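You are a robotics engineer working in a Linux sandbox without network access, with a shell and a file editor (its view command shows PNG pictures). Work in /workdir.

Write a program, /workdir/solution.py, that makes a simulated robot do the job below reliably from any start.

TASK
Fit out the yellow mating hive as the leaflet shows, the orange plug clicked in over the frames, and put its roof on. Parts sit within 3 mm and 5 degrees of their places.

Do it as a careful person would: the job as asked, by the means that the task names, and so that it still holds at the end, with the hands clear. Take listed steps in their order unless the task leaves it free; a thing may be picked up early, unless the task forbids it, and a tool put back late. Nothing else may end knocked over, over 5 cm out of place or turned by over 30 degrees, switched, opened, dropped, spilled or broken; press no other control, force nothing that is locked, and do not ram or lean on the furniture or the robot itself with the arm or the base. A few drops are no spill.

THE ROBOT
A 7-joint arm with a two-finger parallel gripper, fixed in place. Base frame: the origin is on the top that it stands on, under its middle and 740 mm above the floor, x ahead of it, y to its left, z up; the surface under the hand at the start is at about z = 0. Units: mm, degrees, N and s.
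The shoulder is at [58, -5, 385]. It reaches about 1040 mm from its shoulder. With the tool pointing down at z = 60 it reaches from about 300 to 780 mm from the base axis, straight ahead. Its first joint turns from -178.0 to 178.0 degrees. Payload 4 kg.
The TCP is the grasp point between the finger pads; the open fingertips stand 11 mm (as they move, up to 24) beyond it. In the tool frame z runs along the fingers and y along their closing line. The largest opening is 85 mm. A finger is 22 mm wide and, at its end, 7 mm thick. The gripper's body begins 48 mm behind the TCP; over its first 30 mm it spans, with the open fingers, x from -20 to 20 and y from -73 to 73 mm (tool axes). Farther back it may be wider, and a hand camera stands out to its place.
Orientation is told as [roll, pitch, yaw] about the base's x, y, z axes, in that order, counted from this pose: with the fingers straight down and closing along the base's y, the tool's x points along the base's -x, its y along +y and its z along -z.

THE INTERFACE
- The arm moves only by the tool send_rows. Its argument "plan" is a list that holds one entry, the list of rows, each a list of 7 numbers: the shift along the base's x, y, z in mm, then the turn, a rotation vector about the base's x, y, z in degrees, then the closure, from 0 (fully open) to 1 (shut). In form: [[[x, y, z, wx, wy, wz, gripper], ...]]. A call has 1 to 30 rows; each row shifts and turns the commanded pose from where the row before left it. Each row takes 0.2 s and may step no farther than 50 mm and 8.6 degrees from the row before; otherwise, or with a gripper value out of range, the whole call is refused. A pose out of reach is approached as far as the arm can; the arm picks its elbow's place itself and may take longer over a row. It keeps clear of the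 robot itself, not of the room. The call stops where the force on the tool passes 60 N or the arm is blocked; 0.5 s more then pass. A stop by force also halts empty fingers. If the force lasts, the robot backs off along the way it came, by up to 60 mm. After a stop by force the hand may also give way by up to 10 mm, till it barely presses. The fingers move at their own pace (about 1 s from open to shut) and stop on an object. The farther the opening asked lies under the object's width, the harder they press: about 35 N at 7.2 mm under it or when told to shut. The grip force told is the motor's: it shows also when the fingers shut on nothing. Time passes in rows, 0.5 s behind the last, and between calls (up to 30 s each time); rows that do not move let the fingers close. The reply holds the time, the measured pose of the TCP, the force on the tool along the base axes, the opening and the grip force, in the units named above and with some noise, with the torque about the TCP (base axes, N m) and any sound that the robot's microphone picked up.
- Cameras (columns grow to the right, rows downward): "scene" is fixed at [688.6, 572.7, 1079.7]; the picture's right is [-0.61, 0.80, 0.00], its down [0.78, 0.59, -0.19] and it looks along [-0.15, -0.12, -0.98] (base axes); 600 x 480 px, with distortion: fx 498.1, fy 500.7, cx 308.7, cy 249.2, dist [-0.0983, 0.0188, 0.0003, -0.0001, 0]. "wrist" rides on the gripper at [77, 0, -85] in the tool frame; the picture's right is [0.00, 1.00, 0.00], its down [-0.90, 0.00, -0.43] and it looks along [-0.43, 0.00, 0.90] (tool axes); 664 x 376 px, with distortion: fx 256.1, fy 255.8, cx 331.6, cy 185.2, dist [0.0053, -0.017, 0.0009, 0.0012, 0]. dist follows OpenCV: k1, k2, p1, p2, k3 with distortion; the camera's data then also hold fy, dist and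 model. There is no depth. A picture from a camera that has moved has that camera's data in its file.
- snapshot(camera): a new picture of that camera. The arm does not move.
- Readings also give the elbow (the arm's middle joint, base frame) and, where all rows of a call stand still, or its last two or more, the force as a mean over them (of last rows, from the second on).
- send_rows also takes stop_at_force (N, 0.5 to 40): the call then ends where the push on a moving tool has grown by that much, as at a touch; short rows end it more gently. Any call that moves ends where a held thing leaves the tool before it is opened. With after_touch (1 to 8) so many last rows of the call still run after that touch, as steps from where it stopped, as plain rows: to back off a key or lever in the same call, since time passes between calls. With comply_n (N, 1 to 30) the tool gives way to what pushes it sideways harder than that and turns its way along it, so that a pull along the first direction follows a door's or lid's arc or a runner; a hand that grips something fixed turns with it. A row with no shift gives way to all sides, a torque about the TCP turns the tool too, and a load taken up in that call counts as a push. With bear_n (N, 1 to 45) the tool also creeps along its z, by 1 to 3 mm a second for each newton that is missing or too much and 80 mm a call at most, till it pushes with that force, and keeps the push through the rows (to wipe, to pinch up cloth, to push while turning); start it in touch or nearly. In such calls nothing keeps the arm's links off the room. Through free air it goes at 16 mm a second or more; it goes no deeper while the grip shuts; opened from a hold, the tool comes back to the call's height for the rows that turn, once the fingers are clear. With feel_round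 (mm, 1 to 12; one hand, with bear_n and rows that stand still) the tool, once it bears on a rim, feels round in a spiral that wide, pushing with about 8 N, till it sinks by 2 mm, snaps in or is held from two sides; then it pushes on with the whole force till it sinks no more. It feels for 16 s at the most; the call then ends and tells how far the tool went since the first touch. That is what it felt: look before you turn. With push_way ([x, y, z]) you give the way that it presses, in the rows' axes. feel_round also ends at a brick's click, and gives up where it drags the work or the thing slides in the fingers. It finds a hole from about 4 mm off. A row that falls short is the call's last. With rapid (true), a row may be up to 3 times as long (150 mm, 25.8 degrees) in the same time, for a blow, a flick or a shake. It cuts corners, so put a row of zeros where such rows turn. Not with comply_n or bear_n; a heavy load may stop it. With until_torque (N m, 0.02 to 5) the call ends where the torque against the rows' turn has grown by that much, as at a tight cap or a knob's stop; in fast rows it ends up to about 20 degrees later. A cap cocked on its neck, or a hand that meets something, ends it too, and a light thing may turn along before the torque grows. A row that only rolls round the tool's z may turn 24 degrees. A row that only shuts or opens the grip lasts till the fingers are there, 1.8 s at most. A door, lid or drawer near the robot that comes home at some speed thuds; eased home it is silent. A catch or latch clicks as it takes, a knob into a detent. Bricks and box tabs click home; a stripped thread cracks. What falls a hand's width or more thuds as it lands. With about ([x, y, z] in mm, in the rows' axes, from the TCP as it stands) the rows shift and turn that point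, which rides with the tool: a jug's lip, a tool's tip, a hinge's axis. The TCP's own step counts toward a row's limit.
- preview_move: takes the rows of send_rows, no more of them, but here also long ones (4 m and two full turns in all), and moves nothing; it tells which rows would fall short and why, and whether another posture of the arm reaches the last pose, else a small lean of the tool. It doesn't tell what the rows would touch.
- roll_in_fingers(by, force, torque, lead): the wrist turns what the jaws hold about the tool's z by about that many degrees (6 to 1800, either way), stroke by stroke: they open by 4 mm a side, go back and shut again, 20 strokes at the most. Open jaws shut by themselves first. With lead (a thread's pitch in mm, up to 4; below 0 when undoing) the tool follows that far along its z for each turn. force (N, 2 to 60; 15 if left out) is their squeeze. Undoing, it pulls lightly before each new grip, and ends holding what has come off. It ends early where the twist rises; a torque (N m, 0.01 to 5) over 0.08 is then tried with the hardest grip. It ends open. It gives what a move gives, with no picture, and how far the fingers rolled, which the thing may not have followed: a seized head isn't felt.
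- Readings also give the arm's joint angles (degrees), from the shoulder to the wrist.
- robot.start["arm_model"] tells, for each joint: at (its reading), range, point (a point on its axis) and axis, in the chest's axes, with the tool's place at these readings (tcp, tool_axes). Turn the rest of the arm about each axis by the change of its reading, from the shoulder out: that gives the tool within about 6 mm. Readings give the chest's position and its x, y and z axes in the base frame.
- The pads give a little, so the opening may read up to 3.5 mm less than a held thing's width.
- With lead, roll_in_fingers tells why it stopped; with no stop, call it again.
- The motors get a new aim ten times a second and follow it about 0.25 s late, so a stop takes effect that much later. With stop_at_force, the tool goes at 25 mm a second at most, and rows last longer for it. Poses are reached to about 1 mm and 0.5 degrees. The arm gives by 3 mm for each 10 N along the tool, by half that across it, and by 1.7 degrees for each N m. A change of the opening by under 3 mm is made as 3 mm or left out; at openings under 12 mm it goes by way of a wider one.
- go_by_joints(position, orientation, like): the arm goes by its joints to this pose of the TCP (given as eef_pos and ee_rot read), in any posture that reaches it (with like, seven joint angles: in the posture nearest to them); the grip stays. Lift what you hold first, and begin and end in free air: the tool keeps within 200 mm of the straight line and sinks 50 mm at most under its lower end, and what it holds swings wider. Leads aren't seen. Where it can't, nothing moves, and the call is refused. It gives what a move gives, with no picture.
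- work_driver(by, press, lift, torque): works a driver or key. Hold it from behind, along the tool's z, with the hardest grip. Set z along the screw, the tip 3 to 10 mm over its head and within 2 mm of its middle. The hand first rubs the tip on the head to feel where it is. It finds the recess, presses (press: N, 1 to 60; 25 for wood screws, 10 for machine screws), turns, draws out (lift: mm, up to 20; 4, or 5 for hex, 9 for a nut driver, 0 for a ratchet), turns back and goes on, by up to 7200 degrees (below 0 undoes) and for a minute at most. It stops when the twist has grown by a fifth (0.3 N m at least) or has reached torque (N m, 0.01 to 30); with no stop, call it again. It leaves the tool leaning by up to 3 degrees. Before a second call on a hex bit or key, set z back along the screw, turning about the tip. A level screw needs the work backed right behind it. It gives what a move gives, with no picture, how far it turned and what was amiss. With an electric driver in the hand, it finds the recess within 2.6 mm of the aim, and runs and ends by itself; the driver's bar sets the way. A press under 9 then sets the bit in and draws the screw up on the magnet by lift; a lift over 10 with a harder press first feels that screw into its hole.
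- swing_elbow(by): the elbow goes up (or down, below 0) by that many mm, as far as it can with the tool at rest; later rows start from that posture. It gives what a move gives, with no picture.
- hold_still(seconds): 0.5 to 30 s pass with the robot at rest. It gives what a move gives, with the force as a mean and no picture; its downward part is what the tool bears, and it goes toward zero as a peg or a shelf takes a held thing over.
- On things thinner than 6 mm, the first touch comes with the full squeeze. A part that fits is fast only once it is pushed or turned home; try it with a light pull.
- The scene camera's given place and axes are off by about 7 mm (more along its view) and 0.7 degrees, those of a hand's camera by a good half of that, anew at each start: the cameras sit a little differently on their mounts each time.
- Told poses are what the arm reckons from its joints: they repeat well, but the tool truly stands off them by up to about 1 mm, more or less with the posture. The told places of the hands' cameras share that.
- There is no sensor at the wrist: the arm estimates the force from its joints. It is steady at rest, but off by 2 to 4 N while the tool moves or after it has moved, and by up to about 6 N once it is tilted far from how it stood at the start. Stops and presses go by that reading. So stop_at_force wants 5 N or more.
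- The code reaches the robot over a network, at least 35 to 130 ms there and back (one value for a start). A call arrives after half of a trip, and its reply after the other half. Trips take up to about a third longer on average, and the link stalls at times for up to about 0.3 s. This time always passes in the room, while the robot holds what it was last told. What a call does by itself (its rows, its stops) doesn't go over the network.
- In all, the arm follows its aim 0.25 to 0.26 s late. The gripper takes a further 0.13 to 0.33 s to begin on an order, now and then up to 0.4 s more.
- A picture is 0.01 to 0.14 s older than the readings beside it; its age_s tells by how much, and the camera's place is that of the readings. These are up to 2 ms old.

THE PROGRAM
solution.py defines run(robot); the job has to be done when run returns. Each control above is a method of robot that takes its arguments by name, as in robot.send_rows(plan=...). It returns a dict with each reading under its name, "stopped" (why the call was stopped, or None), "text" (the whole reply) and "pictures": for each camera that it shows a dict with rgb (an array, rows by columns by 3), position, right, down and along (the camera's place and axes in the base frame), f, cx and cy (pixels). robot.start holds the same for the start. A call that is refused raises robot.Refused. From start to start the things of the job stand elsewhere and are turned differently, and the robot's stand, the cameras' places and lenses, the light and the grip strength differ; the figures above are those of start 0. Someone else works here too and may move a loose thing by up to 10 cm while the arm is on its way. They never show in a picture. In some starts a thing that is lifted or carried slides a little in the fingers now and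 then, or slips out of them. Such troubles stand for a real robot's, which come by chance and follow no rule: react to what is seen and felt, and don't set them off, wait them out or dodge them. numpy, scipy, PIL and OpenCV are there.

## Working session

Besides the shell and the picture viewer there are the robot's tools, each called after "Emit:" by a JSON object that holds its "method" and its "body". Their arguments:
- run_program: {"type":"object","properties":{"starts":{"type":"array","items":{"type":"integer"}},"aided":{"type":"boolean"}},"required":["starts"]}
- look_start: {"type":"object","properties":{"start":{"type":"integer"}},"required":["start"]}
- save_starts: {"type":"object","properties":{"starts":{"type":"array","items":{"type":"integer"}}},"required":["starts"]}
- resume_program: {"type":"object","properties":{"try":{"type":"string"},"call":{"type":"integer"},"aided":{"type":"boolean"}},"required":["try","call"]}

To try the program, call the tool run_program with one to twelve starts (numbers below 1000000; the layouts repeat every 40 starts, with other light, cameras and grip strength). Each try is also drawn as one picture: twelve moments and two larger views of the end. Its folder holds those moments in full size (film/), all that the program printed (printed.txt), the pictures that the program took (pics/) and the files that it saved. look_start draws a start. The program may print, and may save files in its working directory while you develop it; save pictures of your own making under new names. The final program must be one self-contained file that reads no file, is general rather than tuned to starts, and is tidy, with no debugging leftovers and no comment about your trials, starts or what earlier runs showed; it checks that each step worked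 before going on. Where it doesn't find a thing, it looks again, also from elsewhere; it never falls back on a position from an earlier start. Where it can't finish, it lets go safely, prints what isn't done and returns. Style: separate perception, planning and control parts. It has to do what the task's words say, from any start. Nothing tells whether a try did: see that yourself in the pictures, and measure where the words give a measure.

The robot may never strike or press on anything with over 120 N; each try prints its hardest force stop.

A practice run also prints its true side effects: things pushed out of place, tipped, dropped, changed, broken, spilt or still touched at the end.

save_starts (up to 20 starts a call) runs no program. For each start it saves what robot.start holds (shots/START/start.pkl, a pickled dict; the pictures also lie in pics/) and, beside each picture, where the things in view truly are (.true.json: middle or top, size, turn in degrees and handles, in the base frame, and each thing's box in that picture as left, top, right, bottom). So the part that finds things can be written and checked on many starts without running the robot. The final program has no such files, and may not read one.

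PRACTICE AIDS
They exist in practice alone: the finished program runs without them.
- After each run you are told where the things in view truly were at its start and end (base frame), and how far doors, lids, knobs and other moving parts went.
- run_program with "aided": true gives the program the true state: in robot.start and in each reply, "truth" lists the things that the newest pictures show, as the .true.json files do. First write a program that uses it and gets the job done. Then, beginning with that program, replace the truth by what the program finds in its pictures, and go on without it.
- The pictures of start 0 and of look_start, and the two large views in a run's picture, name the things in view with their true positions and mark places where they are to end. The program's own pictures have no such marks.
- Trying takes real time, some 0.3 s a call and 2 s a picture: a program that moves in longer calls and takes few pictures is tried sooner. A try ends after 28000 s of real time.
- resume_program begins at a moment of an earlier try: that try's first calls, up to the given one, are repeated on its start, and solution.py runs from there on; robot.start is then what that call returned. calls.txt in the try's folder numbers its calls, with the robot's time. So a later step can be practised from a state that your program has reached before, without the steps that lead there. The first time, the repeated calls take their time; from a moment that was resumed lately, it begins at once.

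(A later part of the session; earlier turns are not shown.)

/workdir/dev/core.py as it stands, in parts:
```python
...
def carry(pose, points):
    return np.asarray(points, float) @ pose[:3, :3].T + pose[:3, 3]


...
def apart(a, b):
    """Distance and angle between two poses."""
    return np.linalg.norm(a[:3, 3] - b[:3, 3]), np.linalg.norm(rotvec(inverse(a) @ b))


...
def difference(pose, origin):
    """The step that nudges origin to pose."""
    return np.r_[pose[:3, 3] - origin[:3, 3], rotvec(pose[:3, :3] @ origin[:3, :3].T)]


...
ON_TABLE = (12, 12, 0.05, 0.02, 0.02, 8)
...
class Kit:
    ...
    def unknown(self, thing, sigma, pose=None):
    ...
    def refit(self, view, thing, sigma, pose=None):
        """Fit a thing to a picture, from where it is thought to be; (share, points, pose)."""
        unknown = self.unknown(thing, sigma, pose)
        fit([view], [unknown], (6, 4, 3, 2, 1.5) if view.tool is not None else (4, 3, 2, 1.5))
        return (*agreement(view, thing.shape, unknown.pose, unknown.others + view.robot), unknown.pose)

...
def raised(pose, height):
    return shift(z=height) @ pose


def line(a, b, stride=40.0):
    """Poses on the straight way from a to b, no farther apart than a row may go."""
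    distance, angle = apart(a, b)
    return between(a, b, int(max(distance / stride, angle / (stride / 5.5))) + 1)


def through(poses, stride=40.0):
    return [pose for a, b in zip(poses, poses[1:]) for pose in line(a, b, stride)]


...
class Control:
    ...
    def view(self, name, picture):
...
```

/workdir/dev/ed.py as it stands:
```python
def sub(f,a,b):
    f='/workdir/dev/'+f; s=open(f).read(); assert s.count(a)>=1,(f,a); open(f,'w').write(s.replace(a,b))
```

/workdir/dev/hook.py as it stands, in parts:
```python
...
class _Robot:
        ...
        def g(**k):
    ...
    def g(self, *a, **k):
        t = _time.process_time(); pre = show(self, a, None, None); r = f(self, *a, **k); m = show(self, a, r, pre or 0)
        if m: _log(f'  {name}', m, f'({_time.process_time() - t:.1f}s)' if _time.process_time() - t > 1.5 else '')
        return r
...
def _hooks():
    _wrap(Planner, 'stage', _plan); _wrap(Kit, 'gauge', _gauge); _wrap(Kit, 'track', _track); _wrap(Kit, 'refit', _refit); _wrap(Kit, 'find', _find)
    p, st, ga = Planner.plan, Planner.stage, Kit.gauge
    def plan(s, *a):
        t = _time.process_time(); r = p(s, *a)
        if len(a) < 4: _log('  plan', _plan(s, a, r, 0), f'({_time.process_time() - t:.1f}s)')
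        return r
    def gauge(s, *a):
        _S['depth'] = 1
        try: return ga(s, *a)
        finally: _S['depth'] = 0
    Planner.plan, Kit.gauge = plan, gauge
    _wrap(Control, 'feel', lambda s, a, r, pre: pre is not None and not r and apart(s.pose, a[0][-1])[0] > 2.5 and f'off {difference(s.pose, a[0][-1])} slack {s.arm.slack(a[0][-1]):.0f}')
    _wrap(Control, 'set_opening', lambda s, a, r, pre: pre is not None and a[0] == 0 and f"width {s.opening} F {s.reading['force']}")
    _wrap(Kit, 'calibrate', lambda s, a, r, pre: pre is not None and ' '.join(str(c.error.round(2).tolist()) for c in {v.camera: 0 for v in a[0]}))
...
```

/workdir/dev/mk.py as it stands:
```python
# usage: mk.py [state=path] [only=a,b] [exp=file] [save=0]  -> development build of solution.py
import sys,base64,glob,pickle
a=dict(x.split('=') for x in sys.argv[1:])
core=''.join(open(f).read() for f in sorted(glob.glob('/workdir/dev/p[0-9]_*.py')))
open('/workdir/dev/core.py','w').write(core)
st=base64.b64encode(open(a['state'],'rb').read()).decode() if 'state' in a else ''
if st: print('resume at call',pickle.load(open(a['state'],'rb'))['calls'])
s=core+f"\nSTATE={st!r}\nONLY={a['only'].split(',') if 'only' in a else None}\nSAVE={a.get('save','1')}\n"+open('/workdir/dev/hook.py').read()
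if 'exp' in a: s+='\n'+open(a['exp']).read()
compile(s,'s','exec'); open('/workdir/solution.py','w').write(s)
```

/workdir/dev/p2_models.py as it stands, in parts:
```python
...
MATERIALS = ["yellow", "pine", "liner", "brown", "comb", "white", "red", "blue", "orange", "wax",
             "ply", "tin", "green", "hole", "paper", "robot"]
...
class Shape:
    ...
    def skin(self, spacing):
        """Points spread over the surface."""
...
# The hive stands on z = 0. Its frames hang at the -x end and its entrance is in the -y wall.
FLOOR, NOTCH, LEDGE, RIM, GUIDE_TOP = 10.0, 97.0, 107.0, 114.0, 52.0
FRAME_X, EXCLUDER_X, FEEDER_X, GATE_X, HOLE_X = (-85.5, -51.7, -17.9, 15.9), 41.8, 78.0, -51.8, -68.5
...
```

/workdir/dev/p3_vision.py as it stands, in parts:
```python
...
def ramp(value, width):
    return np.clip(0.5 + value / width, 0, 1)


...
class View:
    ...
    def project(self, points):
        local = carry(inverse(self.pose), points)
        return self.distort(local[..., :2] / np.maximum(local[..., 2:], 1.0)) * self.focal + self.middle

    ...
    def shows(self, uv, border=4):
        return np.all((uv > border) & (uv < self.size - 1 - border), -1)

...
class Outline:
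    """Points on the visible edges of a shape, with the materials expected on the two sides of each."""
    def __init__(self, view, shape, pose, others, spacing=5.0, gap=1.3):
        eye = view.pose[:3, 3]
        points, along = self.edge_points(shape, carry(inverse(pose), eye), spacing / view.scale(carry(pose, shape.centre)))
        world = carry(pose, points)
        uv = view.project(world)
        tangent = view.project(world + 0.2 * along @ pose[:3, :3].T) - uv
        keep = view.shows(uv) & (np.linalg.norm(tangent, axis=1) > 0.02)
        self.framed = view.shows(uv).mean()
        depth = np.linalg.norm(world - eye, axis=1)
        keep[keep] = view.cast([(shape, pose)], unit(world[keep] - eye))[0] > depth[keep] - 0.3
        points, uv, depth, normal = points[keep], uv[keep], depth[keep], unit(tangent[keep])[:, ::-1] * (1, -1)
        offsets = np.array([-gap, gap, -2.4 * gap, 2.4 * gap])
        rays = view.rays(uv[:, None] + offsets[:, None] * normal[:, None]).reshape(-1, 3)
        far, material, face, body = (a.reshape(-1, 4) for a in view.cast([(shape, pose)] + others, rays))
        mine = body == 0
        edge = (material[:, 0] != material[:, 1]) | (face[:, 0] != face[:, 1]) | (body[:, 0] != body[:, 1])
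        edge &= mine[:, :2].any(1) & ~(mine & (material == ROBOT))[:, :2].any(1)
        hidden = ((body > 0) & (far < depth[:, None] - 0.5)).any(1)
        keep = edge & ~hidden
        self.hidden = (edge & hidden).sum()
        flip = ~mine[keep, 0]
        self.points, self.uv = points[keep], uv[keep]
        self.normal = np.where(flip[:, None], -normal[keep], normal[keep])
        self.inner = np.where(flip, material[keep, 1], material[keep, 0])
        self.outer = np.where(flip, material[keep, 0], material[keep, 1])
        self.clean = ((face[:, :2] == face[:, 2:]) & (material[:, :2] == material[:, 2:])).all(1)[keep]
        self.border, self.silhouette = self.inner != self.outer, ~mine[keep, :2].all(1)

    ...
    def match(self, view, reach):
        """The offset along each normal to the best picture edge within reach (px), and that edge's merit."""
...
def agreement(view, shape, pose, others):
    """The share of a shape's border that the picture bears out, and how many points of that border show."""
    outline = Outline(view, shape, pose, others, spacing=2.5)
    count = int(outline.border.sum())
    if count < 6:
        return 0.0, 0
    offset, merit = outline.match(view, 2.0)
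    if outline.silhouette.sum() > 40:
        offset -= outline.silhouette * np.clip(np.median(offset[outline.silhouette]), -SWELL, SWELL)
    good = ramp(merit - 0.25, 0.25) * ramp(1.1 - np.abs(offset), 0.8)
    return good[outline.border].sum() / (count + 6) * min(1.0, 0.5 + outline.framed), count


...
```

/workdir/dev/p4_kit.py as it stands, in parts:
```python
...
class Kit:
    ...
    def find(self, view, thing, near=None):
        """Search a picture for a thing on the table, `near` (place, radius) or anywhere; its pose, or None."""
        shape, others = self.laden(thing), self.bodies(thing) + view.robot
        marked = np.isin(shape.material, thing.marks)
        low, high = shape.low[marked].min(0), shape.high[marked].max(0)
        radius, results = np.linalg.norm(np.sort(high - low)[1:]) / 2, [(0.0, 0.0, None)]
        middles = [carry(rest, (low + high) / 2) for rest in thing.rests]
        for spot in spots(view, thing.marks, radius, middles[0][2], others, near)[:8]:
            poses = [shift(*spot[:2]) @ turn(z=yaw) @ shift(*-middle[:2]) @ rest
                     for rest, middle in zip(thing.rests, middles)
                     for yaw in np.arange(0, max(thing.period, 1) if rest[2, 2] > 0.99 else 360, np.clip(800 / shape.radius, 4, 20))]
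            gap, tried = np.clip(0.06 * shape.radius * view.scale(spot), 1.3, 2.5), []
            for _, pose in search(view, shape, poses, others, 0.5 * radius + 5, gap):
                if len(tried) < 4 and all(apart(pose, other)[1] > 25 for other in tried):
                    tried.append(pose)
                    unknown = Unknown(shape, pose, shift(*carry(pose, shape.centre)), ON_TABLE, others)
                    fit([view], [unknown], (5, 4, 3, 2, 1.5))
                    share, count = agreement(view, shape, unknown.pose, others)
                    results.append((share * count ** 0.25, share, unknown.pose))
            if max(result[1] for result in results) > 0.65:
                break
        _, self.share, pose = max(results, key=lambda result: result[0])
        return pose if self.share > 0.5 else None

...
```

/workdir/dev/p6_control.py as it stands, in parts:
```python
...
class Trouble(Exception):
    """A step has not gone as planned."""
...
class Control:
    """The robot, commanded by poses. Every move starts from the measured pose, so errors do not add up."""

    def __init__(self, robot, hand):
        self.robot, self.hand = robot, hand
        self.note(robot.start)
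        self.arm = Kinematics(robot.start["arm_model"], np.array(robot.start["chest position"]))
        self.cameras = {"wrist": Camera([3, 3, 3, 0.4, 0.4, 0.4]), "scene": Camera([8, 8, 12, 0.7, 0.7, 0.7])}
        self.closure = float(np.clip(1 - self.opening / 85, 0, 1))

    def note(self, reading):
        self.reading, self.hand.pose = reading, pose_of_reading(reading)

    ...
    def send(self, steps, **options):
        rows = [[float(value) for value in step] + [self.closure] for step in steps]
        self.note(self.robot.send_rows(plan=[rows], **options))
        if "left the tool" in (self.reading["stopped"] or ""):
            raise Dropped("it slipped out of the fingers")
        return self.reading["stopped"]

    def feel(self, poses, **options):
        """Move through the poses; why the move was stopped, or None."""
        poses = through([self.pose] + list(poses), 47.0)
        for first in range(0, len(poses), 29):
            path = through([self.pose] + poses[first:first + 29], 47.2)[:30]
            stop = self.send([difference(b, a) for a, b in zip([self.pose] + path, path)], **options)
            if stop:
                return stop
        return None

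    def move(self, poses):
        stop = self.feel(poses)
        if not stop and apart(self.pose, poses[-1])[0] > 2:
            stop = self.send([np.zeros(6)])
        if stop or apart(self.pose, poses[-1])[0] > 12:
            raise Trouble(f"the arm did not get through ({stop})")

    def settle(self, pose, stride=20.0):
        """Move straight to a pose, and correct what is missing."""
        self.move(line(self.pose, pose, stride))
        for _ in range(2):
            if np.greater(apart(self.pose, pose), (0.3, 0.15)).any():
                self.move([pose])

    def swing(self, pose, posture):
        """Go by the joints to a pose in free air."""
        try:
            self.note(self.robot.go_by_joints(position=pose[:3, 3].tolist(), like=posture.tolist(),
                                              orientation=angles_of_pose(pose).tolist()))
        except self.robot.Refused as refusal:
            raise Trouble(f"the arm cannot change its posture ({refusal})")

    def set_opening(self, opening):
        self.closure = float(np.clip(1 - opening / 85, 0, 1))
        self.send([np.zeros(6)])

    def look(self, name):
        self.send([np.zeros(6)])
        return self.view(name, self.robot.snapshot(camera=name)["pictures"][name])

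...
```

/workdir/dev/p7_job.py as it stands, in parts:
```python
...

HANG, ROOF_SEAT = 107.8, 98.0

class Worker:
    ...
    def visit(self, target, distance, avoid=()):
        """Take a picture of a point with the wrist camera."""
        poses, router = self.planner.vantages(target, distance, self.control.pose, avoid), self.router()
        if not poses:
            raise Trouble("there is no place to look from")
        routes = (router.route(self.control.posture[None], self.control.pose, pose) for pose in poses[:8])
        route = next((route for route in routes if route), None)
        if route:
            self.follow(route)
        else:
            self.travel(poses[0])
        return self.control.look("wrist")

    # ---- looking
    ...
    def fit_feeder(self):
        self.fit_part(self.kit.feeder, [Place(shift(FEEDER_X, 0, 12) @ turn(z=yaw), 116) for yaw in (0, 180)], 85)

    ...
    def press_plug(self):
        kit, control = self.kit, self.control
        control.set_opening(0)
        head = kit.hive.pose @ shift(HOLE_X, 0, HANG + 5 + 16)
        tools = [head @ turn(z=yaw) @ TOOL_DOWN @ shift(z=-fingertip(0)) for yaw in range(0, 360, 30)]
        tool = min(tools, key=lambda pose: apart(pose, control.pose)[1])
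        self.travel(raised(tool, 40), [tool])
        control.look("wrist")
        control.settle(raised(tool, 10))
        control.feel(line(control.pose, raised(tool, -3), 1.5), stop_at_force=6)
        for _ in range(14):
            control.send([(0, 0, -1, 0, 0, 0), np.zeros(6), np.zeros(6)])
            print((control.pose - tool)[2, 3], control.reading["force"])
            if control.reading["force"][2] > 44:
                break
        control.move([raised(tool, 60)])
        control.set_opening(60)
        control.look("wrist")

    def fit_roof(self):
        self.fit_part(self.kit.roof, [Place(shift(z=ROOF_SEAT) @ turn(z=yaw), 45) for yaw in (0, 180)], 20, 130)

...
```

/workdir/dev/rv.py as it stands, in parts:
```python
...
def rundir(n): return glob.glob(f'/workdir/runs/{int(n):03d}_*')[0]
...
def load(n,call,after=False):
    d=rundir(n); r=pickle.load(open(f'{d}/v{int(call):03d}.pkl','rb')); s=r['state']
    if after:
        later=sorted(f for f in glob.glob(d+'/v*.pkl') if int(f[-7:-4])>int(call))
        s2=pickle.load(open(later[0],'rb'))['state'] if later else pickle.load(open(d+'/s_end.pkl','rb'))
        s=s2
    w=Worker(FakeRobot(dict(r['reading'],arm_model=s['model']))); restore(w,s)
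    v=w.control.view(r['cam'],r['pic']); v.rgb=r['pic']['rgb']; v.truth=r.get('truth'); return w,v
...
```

```bash
cd /workdir/dev; python - <<'E'
from ed import sub
sub('p2_models.py','= 10.0, 97.0, 107.0','= 12.0, 97.0, 107.0')
sub('p7_job.py','FEEDER_X, 0, 12','FEEDER_X, 0, FLOOR')
sub('p6_control.py','''    """The robot, commanded by poses. Every move starts from the measured pose, so errors do not add up."""''','''    """The robot, commanded by poses. `aim` is the commanded pose, and `pose` the measured one."""''')
sub('p6_control.py','''        self.note(robot.start)
''','''        self.note(robot.start)
        self.aim = self.pose
''')
sub('p6_control.py','''        if "left the tool" in''','''        self.aim = self.pose if self.reading["stopped"] else functools.reduce(nudged, steps, self.aim)
        if "left the tool" in''')
sub('p6_control.py','''        poses = through([self.pose] + list(poses), 47.0)
        for first in range(0, len(poses), 29):
            path = through([self.pose] + poses[first:first + 29], 47.2)[:30]
            stop = self.send([difference(b, a) for a, b in zip([self.pose] + path, path)], **options)
''','''        path = through([self.aim] + list(poses), 47.0)
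        steps = [difference(b, a) for a, b in zip([self.aim] + path, path)]
        for first in range(0, len(steps), 30):
            stop = self.send(steps[first:first + 30], **options)
''')
sub('p6_control.py','''        self.move(line(self.pose, pose, stride))
        for _ in range(2):
            if np.greater(apart(self.pose, pose), (0.3, 0.15)).any():
''','''        self.move(line(self.aim, pose, stride))
        for _ in range(2):
            if np.greater(apart(self.pose, pose), (0.3, 0.15)).any():
                self.aim = self.pose
''')
sub('p6_control.py','''            raise Trouble(f"the arm cannot change its posture ({refusal})")
''','''            raise Trouble(f"the arm cannot change its posture ({refusal})")
        self.aim = self.pose
''')
sub('p7_job.py','''        for _ in range(14):
            control.send([(0, 0, -1, 0, 0, 0), np.zeros(6), np.zeros(6)])
            print((control.pose - tool)[2, 3], control.reading["force"])
            if control.reading["force"][2] > 44:
                break
''','''        for _ in range(16):
            control.send([(0, 0, -1.5, 0, 0, 0)] * 2)
            print((control.pose - tool)[2, 3], control.reading["force"])
            if control.reading["force"][2] > 44:
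                break
''')
sub('hook.py',"f'off {difference(s.pose, a[0][-1])}","f'off {difference(s.pose, a[0][-1])}")
E
python mk.py state=../runs/009_start1/s_roof.pkl only=click,roof; cat > t14.py <<'E'
from rv import *
st=collections.defaultdict(list); out=[]
for run in sys.argv[2:]:
  for f in sorted(glob.glob(rundir(run)+'/v*.pkl')):
    w,v=load(run,f[-7:-4]); k=w.kit; t=getattr(k,sys.argv[1])
    if not w.control.cameras['wrist'].error.any(): continue
    sh,n,P=k.refit(v,t,ON_TABLE); u=k.unknown(t,ON_TABLE,P)
    o=Outline(v,t.shape,P,u.others+v.robot,2.5)
    if n<25: continue
    d,m=o.match(v,2.); g=ramp(m-.25,.25)*ramp(1.1-abs(d),.8)
    for a,b,x in zip(o.inner[o.border],o.outer[o.border],g[o.border]): st[(v.tool is None,MATERIALS[a],MATERIALS[b] if b>=0 else '-')].append(x)
    out.append(f"{f[-7:-4]}{'S' if v.tool is None else 'W'} {sh:.2f}/{n}/{o.framed:.1f}")
print(' '.join(out)); print('  '.join(f'{"WS"[k[0]]}{k[1:]}:{np.mean(x):.2f}/{len(x)}' for k,x in sorted(st.items()) if len(x)>80).replace("'",""))
E
python t14.py hive 7 9
```

```text
resume at call 348
012S 0.91/422/1.0 014S 0.91/422/1.0 017W 0.44/465/0.3 021W 0.80/140/0.9 035W 0.73/329/1.0 041W 0.67/406/1.0 048W 0.69/606/0.8 052S 0.91/433/1.0 055W 0.83/78/0.7 059W 0.87/396/0.5 073W 0.89/941/1.0 079W 0.86/1068/1.0 085W 0.85/1052/1.0 089S 0.92/356/1.0 093W 0.85/588/0.5 106W 0.91/732/1.0 112W 0.83/890/1.0 118W 0.83/916/1.0 122S 0.93/408/1.0 126W 0.76/606/0.7 140W 0.95/700/1.0 146W 0.82/806/1.0 152W 0.82/914/1.0 156S 0.90/455/1.0 161W 0.75/659/0.8 175W 0.94/599/1.0 180W 0.87/838/1.0 186W 0.86/755/0.9 190S 0.90/407/1.0 194W 0.77/667/0.9 208W 0.92/704/1.0 214W 0.90/695/0.9 220W 0.91/646/0.9 224S 0.92/414/1.0 227W 0.78/611/0.5 224S 0.93/417/1.0 227W 0.76/611/0.5 245W 0.50/201/0.9 251W 0.92/70/0.8 257W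 0.97/225/0.8 266W 0.94/113/0.8 272W 0.97/225/0.8 276S 0.89/293/1.0 280W 0.86/436/0.5 286W 0.51/1000/0.3 298W 0.51/731/0.1 306S 0.91/328/1.0 309W 0.59/651/0.2 315W 0.41/512/0.2 329W 0.97/263/0.5 334W 0.98/241/0.7 340W 0.98/248/0.7 346W 0.69/220/0.7 350S 0.92/310/1.0 354W 0.61/124/0.4
W(liner, -):0.88/3256  W(liner, blue):0.84/560  W(liner, comb):0.91/94  W(liner, pine):0.81/336  W(liner, white):0.82/156  W(liner, yellow):0.79/6477  W(yellow, -):0.86/6379  W(yellow, blue):0.96/127  W(yellow, brown):0.94/207  W(yellow, green):0.92/233  W(yellow, liner):0.73/4536  W(yellow, pine):0.44/91  W(yellow, ply):0.82/543  W(yellow, tin):0.93/471  S(liner, -):0.97/504  S(liner, yellow):0.87/721  S(yellow, -):0.98/1963  S(yellow, liner):0.86/1119  S(yellow, ply):0.90/189
```

Emit:
{"method": "resume_program", "body": {"try": "009_start1", "call": 348}}

```text
start 1: the program ran to its end; ended at 579 s after 80 calls; force stops 0; side effects: none; picture: runs/011_start1/film.png
truly, at the start (base frame, mm): yellow mating hive middle [507.0, 445.0, 57.0], turned -174.0 degrees; little comb frame middle [302.0, 510.0, 51.0], turned -176.0 degrees; little comb frame middle [262.0, 508.0, 51.0], turned -176.0 degrees; little comb frame middle [222.0, 505.0, 51.0], turned -176.0 degrees; little comb frame middle [182.0, 502.0, 51.0], turned -176.0 degrees; white queen excluder middle [144.0, 500.0, 55.0], turned -176.0 degrees; red entrance gate middle [157.0, 303.0, 3.0], turned -120.0 degrees; blue bee feeder middle [332.0, 370.0, 45.0], turned -1.0 degrees; plywood crown board middle [843.0, 312.0, 12.0], turned -178.0 degrees; tin hive roof middle [805.0, 510.0, 31.0], turned -179.0 degrees; orange cell plug middle [560.0, 286.0, 14.0], turned 115.0 degrees;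 wooden plug rest middle [230.0, 295.0, 12.0], turned 180.0 degrees; slotted frame holder middle [206.0, 504.0, 15.0], turned -176.0 degrees; hive leaflet middle [517.0, 91.0, 133.0], turned 177.0 degrees
truly, at the end (base frame, mm): yellow mating hive middle [507.0, 445.0, 57.0], turned -174.0 degrees; tin hive roof middle [508.0, 431.0, 133.0], turned -174.0 degrees; hive leaflet middle [517.0, 91.0, 133.0], turned 177.0 degrees; slotted frame holder middle [206.0, 504.0, 15.0], turned -176.0 degrees
[348   484s] == click cpu 0
[349   486s]   set_opening width 0.0 F [0.5, -1.8, -1.0] 
[356   490s]    ! send_rows {'stop_at_force': 6} stopped in row 10: touch [] F [1.2, -0.8, -0.9] z 155.1
1.8252802098594714 [1.2, -0.7, 2.1]
1.725280209859477 [0.3, -1.6, 6.0]
1.52528020985946 [-0.4, -1.5, 9.8]
1.4252802098594657 [-1.8, -2.8, 13.9]
[361   498s]    ! send_rows {}  ['heard: snap'] F [-4.0, -4.3, 17.6] z 153.5
0.4252802098594657 [-4.0, -4.3, 17.6]
0.32528020985947137 [-5.0, -4.6, 21.4]
0.32528020985947137 [-6.4, -5.7, 25.3]
0.32528020985947137 [-7.9, -6.8, 29.5]
0.32528020985947137 [-9.4, -8.1, 33.7]
0.32528020985947137 [-10.9, -9.3, 37.8]
0.32528020985947137 [-12.6, -10.5, 41.9]
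0.32528020985947137 [-14.1, -11.8, 46.1]
[372   511s] == roof cpu 1
[378   521s]   find roof W sh 0.95 [804.3 510.1  31. ] 
[378   521s]   plan roof cost 3.4 w18 n72 open 36/30 tilt 50->50 entry 45  (1.9s)
[383   529s]   track roof W True moved 0.5 0.1 
[391   538s]   set_opening width 18.0 F [1.1, -0.1, -1.6] 
[392   540s]   feel off [-1.6  3.5  5.1  0.1  0.3  0. ] slack 24 
[394   542s]   feel off [ 0.  -1.1 -4.7 -0.2  0.3 -0. ] slack 24 
[399   547s]   gauge roof True sh 0.94 dpart [-0.4  0.1 -1.4  0.1 -0.   0. ] dhive [0.2 0.4 0.2] in hive [  -1.1 -130.   140.4    0.    -0.2   -0.2] 
[405   554s]   gauge roof True sh 0.97 dpart [-0.1 -0.   0.   0.  -0.1 -0. ] dhive [0. 0. 0.] in hive [ -0.9  -0.5 118.6  -0.2   0.1   0.3] 
[409   557s]    ! send_rows {'stop_at_force': 7} stopped in row 15: touch [] F [-0.3, -1.4, -4.3] z 171.4
[411   562s]   gauge roof True sh 0.95 dpart [-0.1 -0.1  0.  -0.  -0.   0. ] dhive [0. 0. 0.] in hive [  0.5   0.4 100.5   0.3  -0.2  -0.2] 
[414   563s]   gauge roof True sh 0.95 dpart [-0.1  0.  -0.   0.  -0.   0. ] dhive [0. 0. 0.] in hive [  1.4   0.6 112.    0.3  -0.3  -0.2] 
[420   568s]   gauge roof True sh 0.95 dpart [-0. -0. -0.  0. -0. -0.] dhive [0. 0. 0.] in hive [ -0.    0.1 117.7   0.   -0.1   0.3] 
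[424   571s]    ! send_rows {'stop_at_force': 7} stopped in row 15: touch [] F [1.3, -1.9, -3.4] z 171.2
[426   575s]   gauge roof True sh 0.95 dpart [ 0.4  0.3 -0.2  0.2 -0.3 -0.2] dhive [0. 0. 0.] in hive [  0.3  -0.2 100.2   0.1  -0.1  -0.4] 
[428   579s] END cpu 4 shots 11
```

```bash
cd /workdir/dev; python - <<'E'
from ed import sub
sub('p7_job.py','107.8, 98.0','107.8, 101.5')
sub('p3_vision.py',"    return good[outline.border].sum() / (count + 6) * min(1.0, 0.5 + outline.framed), count","    return good[outline.border].sum() / (count + 6), count")
sub('p3_vision.py',"        self.framed = view.shows(uv).mean()\n","")
sub('p4_kit.py',"                    results.append((share * count","                    share *= min(1.0, 0.5 + view.shows(view.project(carry(unknown.pose, shape.skin(20)))).mean())\n                    results.append((share * count")
E
python mk.py state=../runs/007_start1/s_feeder.pkl only=gate
```

```text
resume at call 12
```

Emit:
{"method": "resume_program", "body": {"try": "007_start1", "call": 12}}

```text
start 1: the program ran to its end; ended at 84 s after 42 calls; force stops 0; side effects: none; picture: runs/012_start1/film.png
truly, at the start (base frame, mm): yellow mating hive middle [507.0, 445.0, 57.0], turned -174.0 degrees; little comb frame middle [302.0, 510.0, 51.0], turned -176.0 degrees; little comb frame middle [262.0, 508.0, 51.0], turned -176.0 degrees; little comb frame middle [222.0, 505.0, 51.0], turned -176.0 degrees; little comb frame middle [182.0, 502.0, 51.0], turned -176.0 degrees; white queen excluder middle [144.0, 500.0, 55.0], turned -176.0 degrees; red entrance gate middle [157.0, 303.0, 3.0], turned -120.0 degrees; blue bee feeder middle [332.0, 370.0, 45.0], turned -1.0 degrees; plywood crown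 board middle [843.0, 312.0, 12.0], turned -178.0 degrees; tin hive roof middle [805.0, 510.0, 31.0], turned -179.0 degrees; orange cell plug middle [560.0, 286.0, 14.0], turned 115.0 degrees; wooden plug rest middle [230.0, 295.0, 12.0], turned 180.0 degrees; slotted frame holder middle [206.0, 504.0, 15.0], turned -176.0 degrees; hive leaflet middle [517.0, 91.0, 133.0], turned 177.0 degrees
truly, at the end (base frame, mm): yellow mating hive middle [507.0, 445.0, 57.0], turned -174.0 degrees; little comb frame middle [302.0, 510.0, 51.0], turned -176.0 degrees; little comb frame middle [262.0, 508.0, 51.0], turned -176.0 degrees; little comb frame middle [222.0, 505.0, 51.0], turned -176.0 degrees; little comb frame middle [182.0, 502.0, 51.0], turned -176.0 degrees; white queen excluder middle [144.0, 500.0, 55.0], turned -176.0 degrees; red entrance gate middle [553.0, 520.0, 52.0], turned -174.0 degrees; blue bee feeder middle [332.0, 370.0, 45.0], turned -1.0 degrees; plywood crown board middle [843.0, 312.0, 12.0], turned -178.0 degrees; tin hive roof middle [805.0, 510.0, 31.0], turned -179.0 degrees; hive leaflet middle [517.0, 91.0, 133.0], turned 177.0 degrees; slotted frame holder middle [206.0, 504.0, 15.0], turned -176.0 degrees; wooden plug rest middle [230.0, 295.0, 12.0], turned 180.0 degrees
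[ 12    26s] == gate cpu 1
[ 18    32s]   find gate W sh 0.81 [156.2 302.4   3.7] 
[ 18    32s]   plan gate cost 6.7 w50 n14 open 68/62 tilt 41->28 entry 19  (5.5s)
[ 23    46s]   track gate W True moved 0.6 0.1 
[ 31    55s]   set_opening width 50.0 F [0.0, -0.1, -0.8] 
[ 37    66s]   gauge gate True sh 0.78 dpart [ 0.1 -0.5 -0.4 -0.1 -0.2  0.2] dhive [-0.1 -0.1  0. ] in hive [-51.8 -74.1  63.8   6.5  -0.4   0.1] 
[ 43    71s]   gauge gate True sh 0.94 dpart [-0.   0.1  0.   0.1  0.   0. ] dhive [ 0.1  0.1 -0.1] in hive [-50.5 -74.9  58.8   6.6  -0.4   0.1] 
[ 49    78s]   gauge gate True sh 0.86 dpart [-0.1 -0.   0.1 -0.1  0.1  0.1] dhive [-0.1  0.2 -0. ] in hive [-52.3 -74.4  43.8   6.7   0.2   0.2] 
[ 54    83s]   track hive W True moved 0.4 0.0 
[ 54    83s]   refit gate sh 0.90 n 68 local [-52.  -75.9  12.7   0.5  -0.3   0.1] 
[ 54    83s] END cpu 8 shots 7
```

```bash
cd /workdir/dev; python rv.py 12 3 3 gate 90 37r 43r 49r 54r 43g 54a
```

```text
43g True 0.9357676122457321 [-44.73  -0.1   71.15]
```

View /workdir/view/a.png

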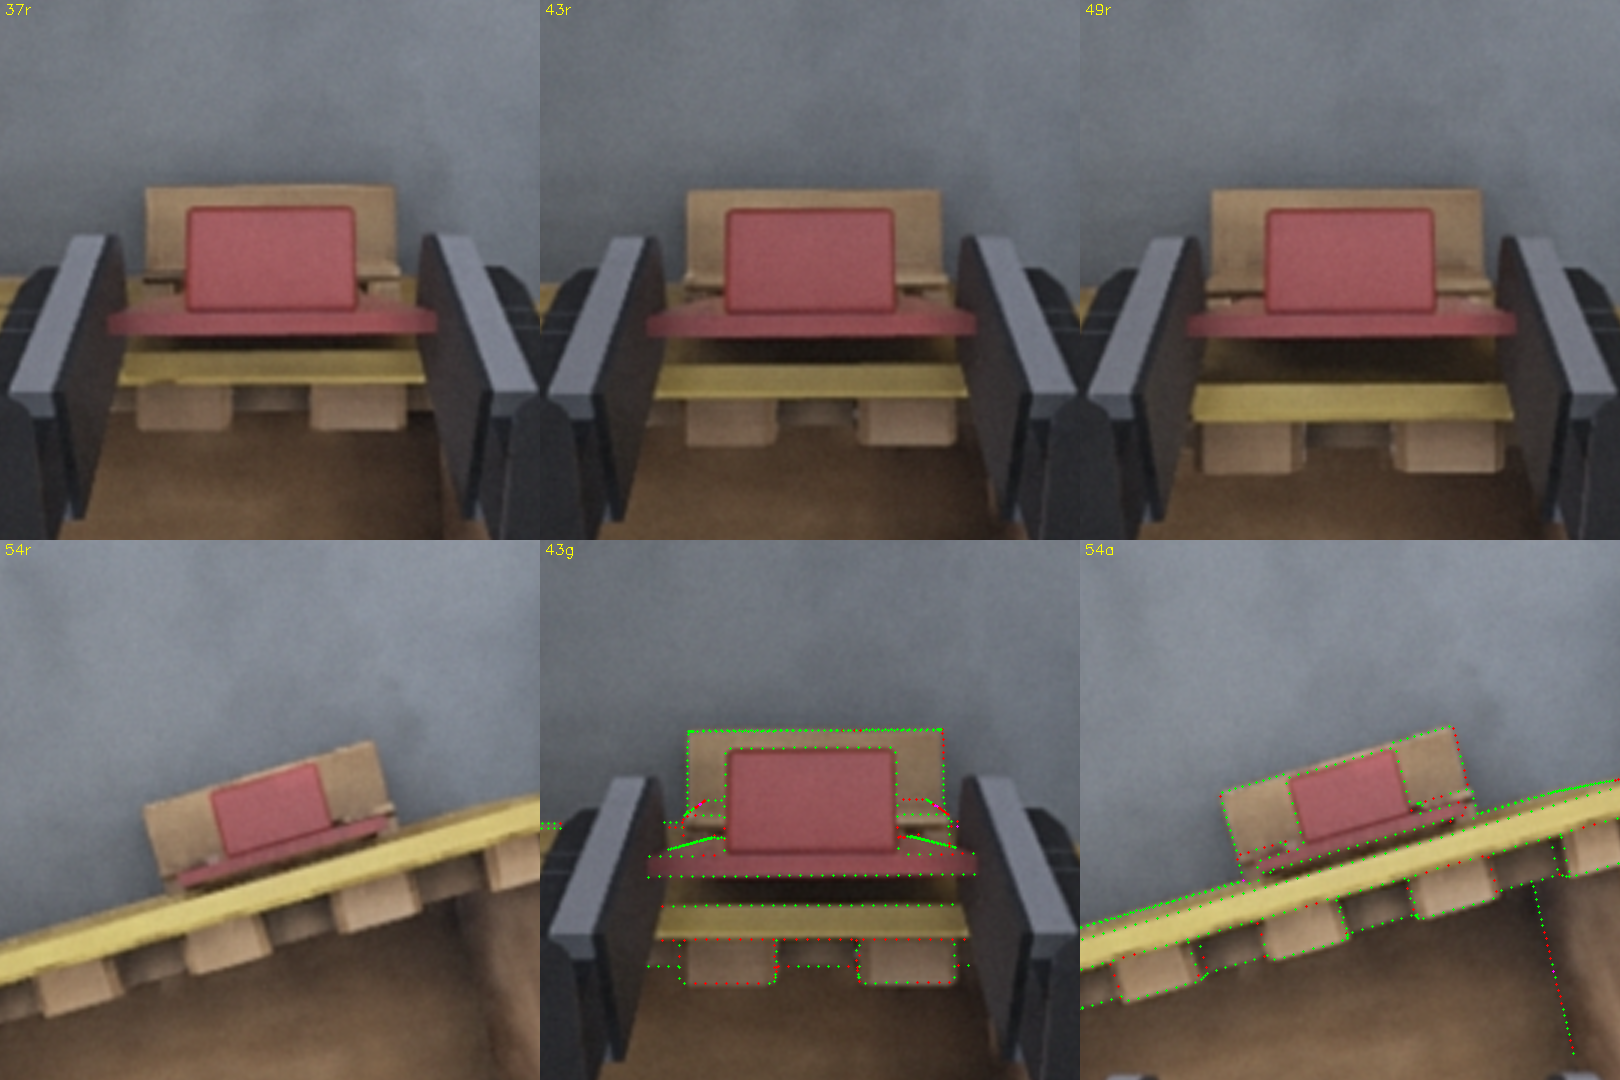

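```bash
cd /workdir/dev; python - <<'E'
from ed import sub
s=open('p7_job.py').read()
a=s.index("        control.look(\"wrist\")\n        control.settle(raised(tool, 10))"); b=s.index("    def fit_roof")
s=s[:a]+'''        control.settle(raised(tool, 10))
        control.feel(line(control.pose, raised(tool, -3), 1.5), stop_at_force=6)
        clicked = control.press(52)
        print("clicked", clicked, (control.pose - tool)[2, 3], control.reading["force"])
        control.move([raised(tool, 60)])
        control.set_opening(60)

'''+s[b:]
open('p7_job.py','w').write(s)
sub('p6_control.py','''    def swing(self''','''    def press(self, most):
        """Push down ever harder, giving way to the sides, till something clicks; whether it did."""
        idle = np.array(self.reading["force"])
        for _ in range(20):
            force = self.reading["force"] - idle
            if force[2] > most or self.send([np.r_[0.15 * force[:2], -1.5, 0, 0, 0]] * 2):
                break
            if any(sound in self.reading["text"] for sound in ("snap", "click")):
                return True
        return False

    def swing(self''')
E
python mk.py
```

```text
(no output)
```

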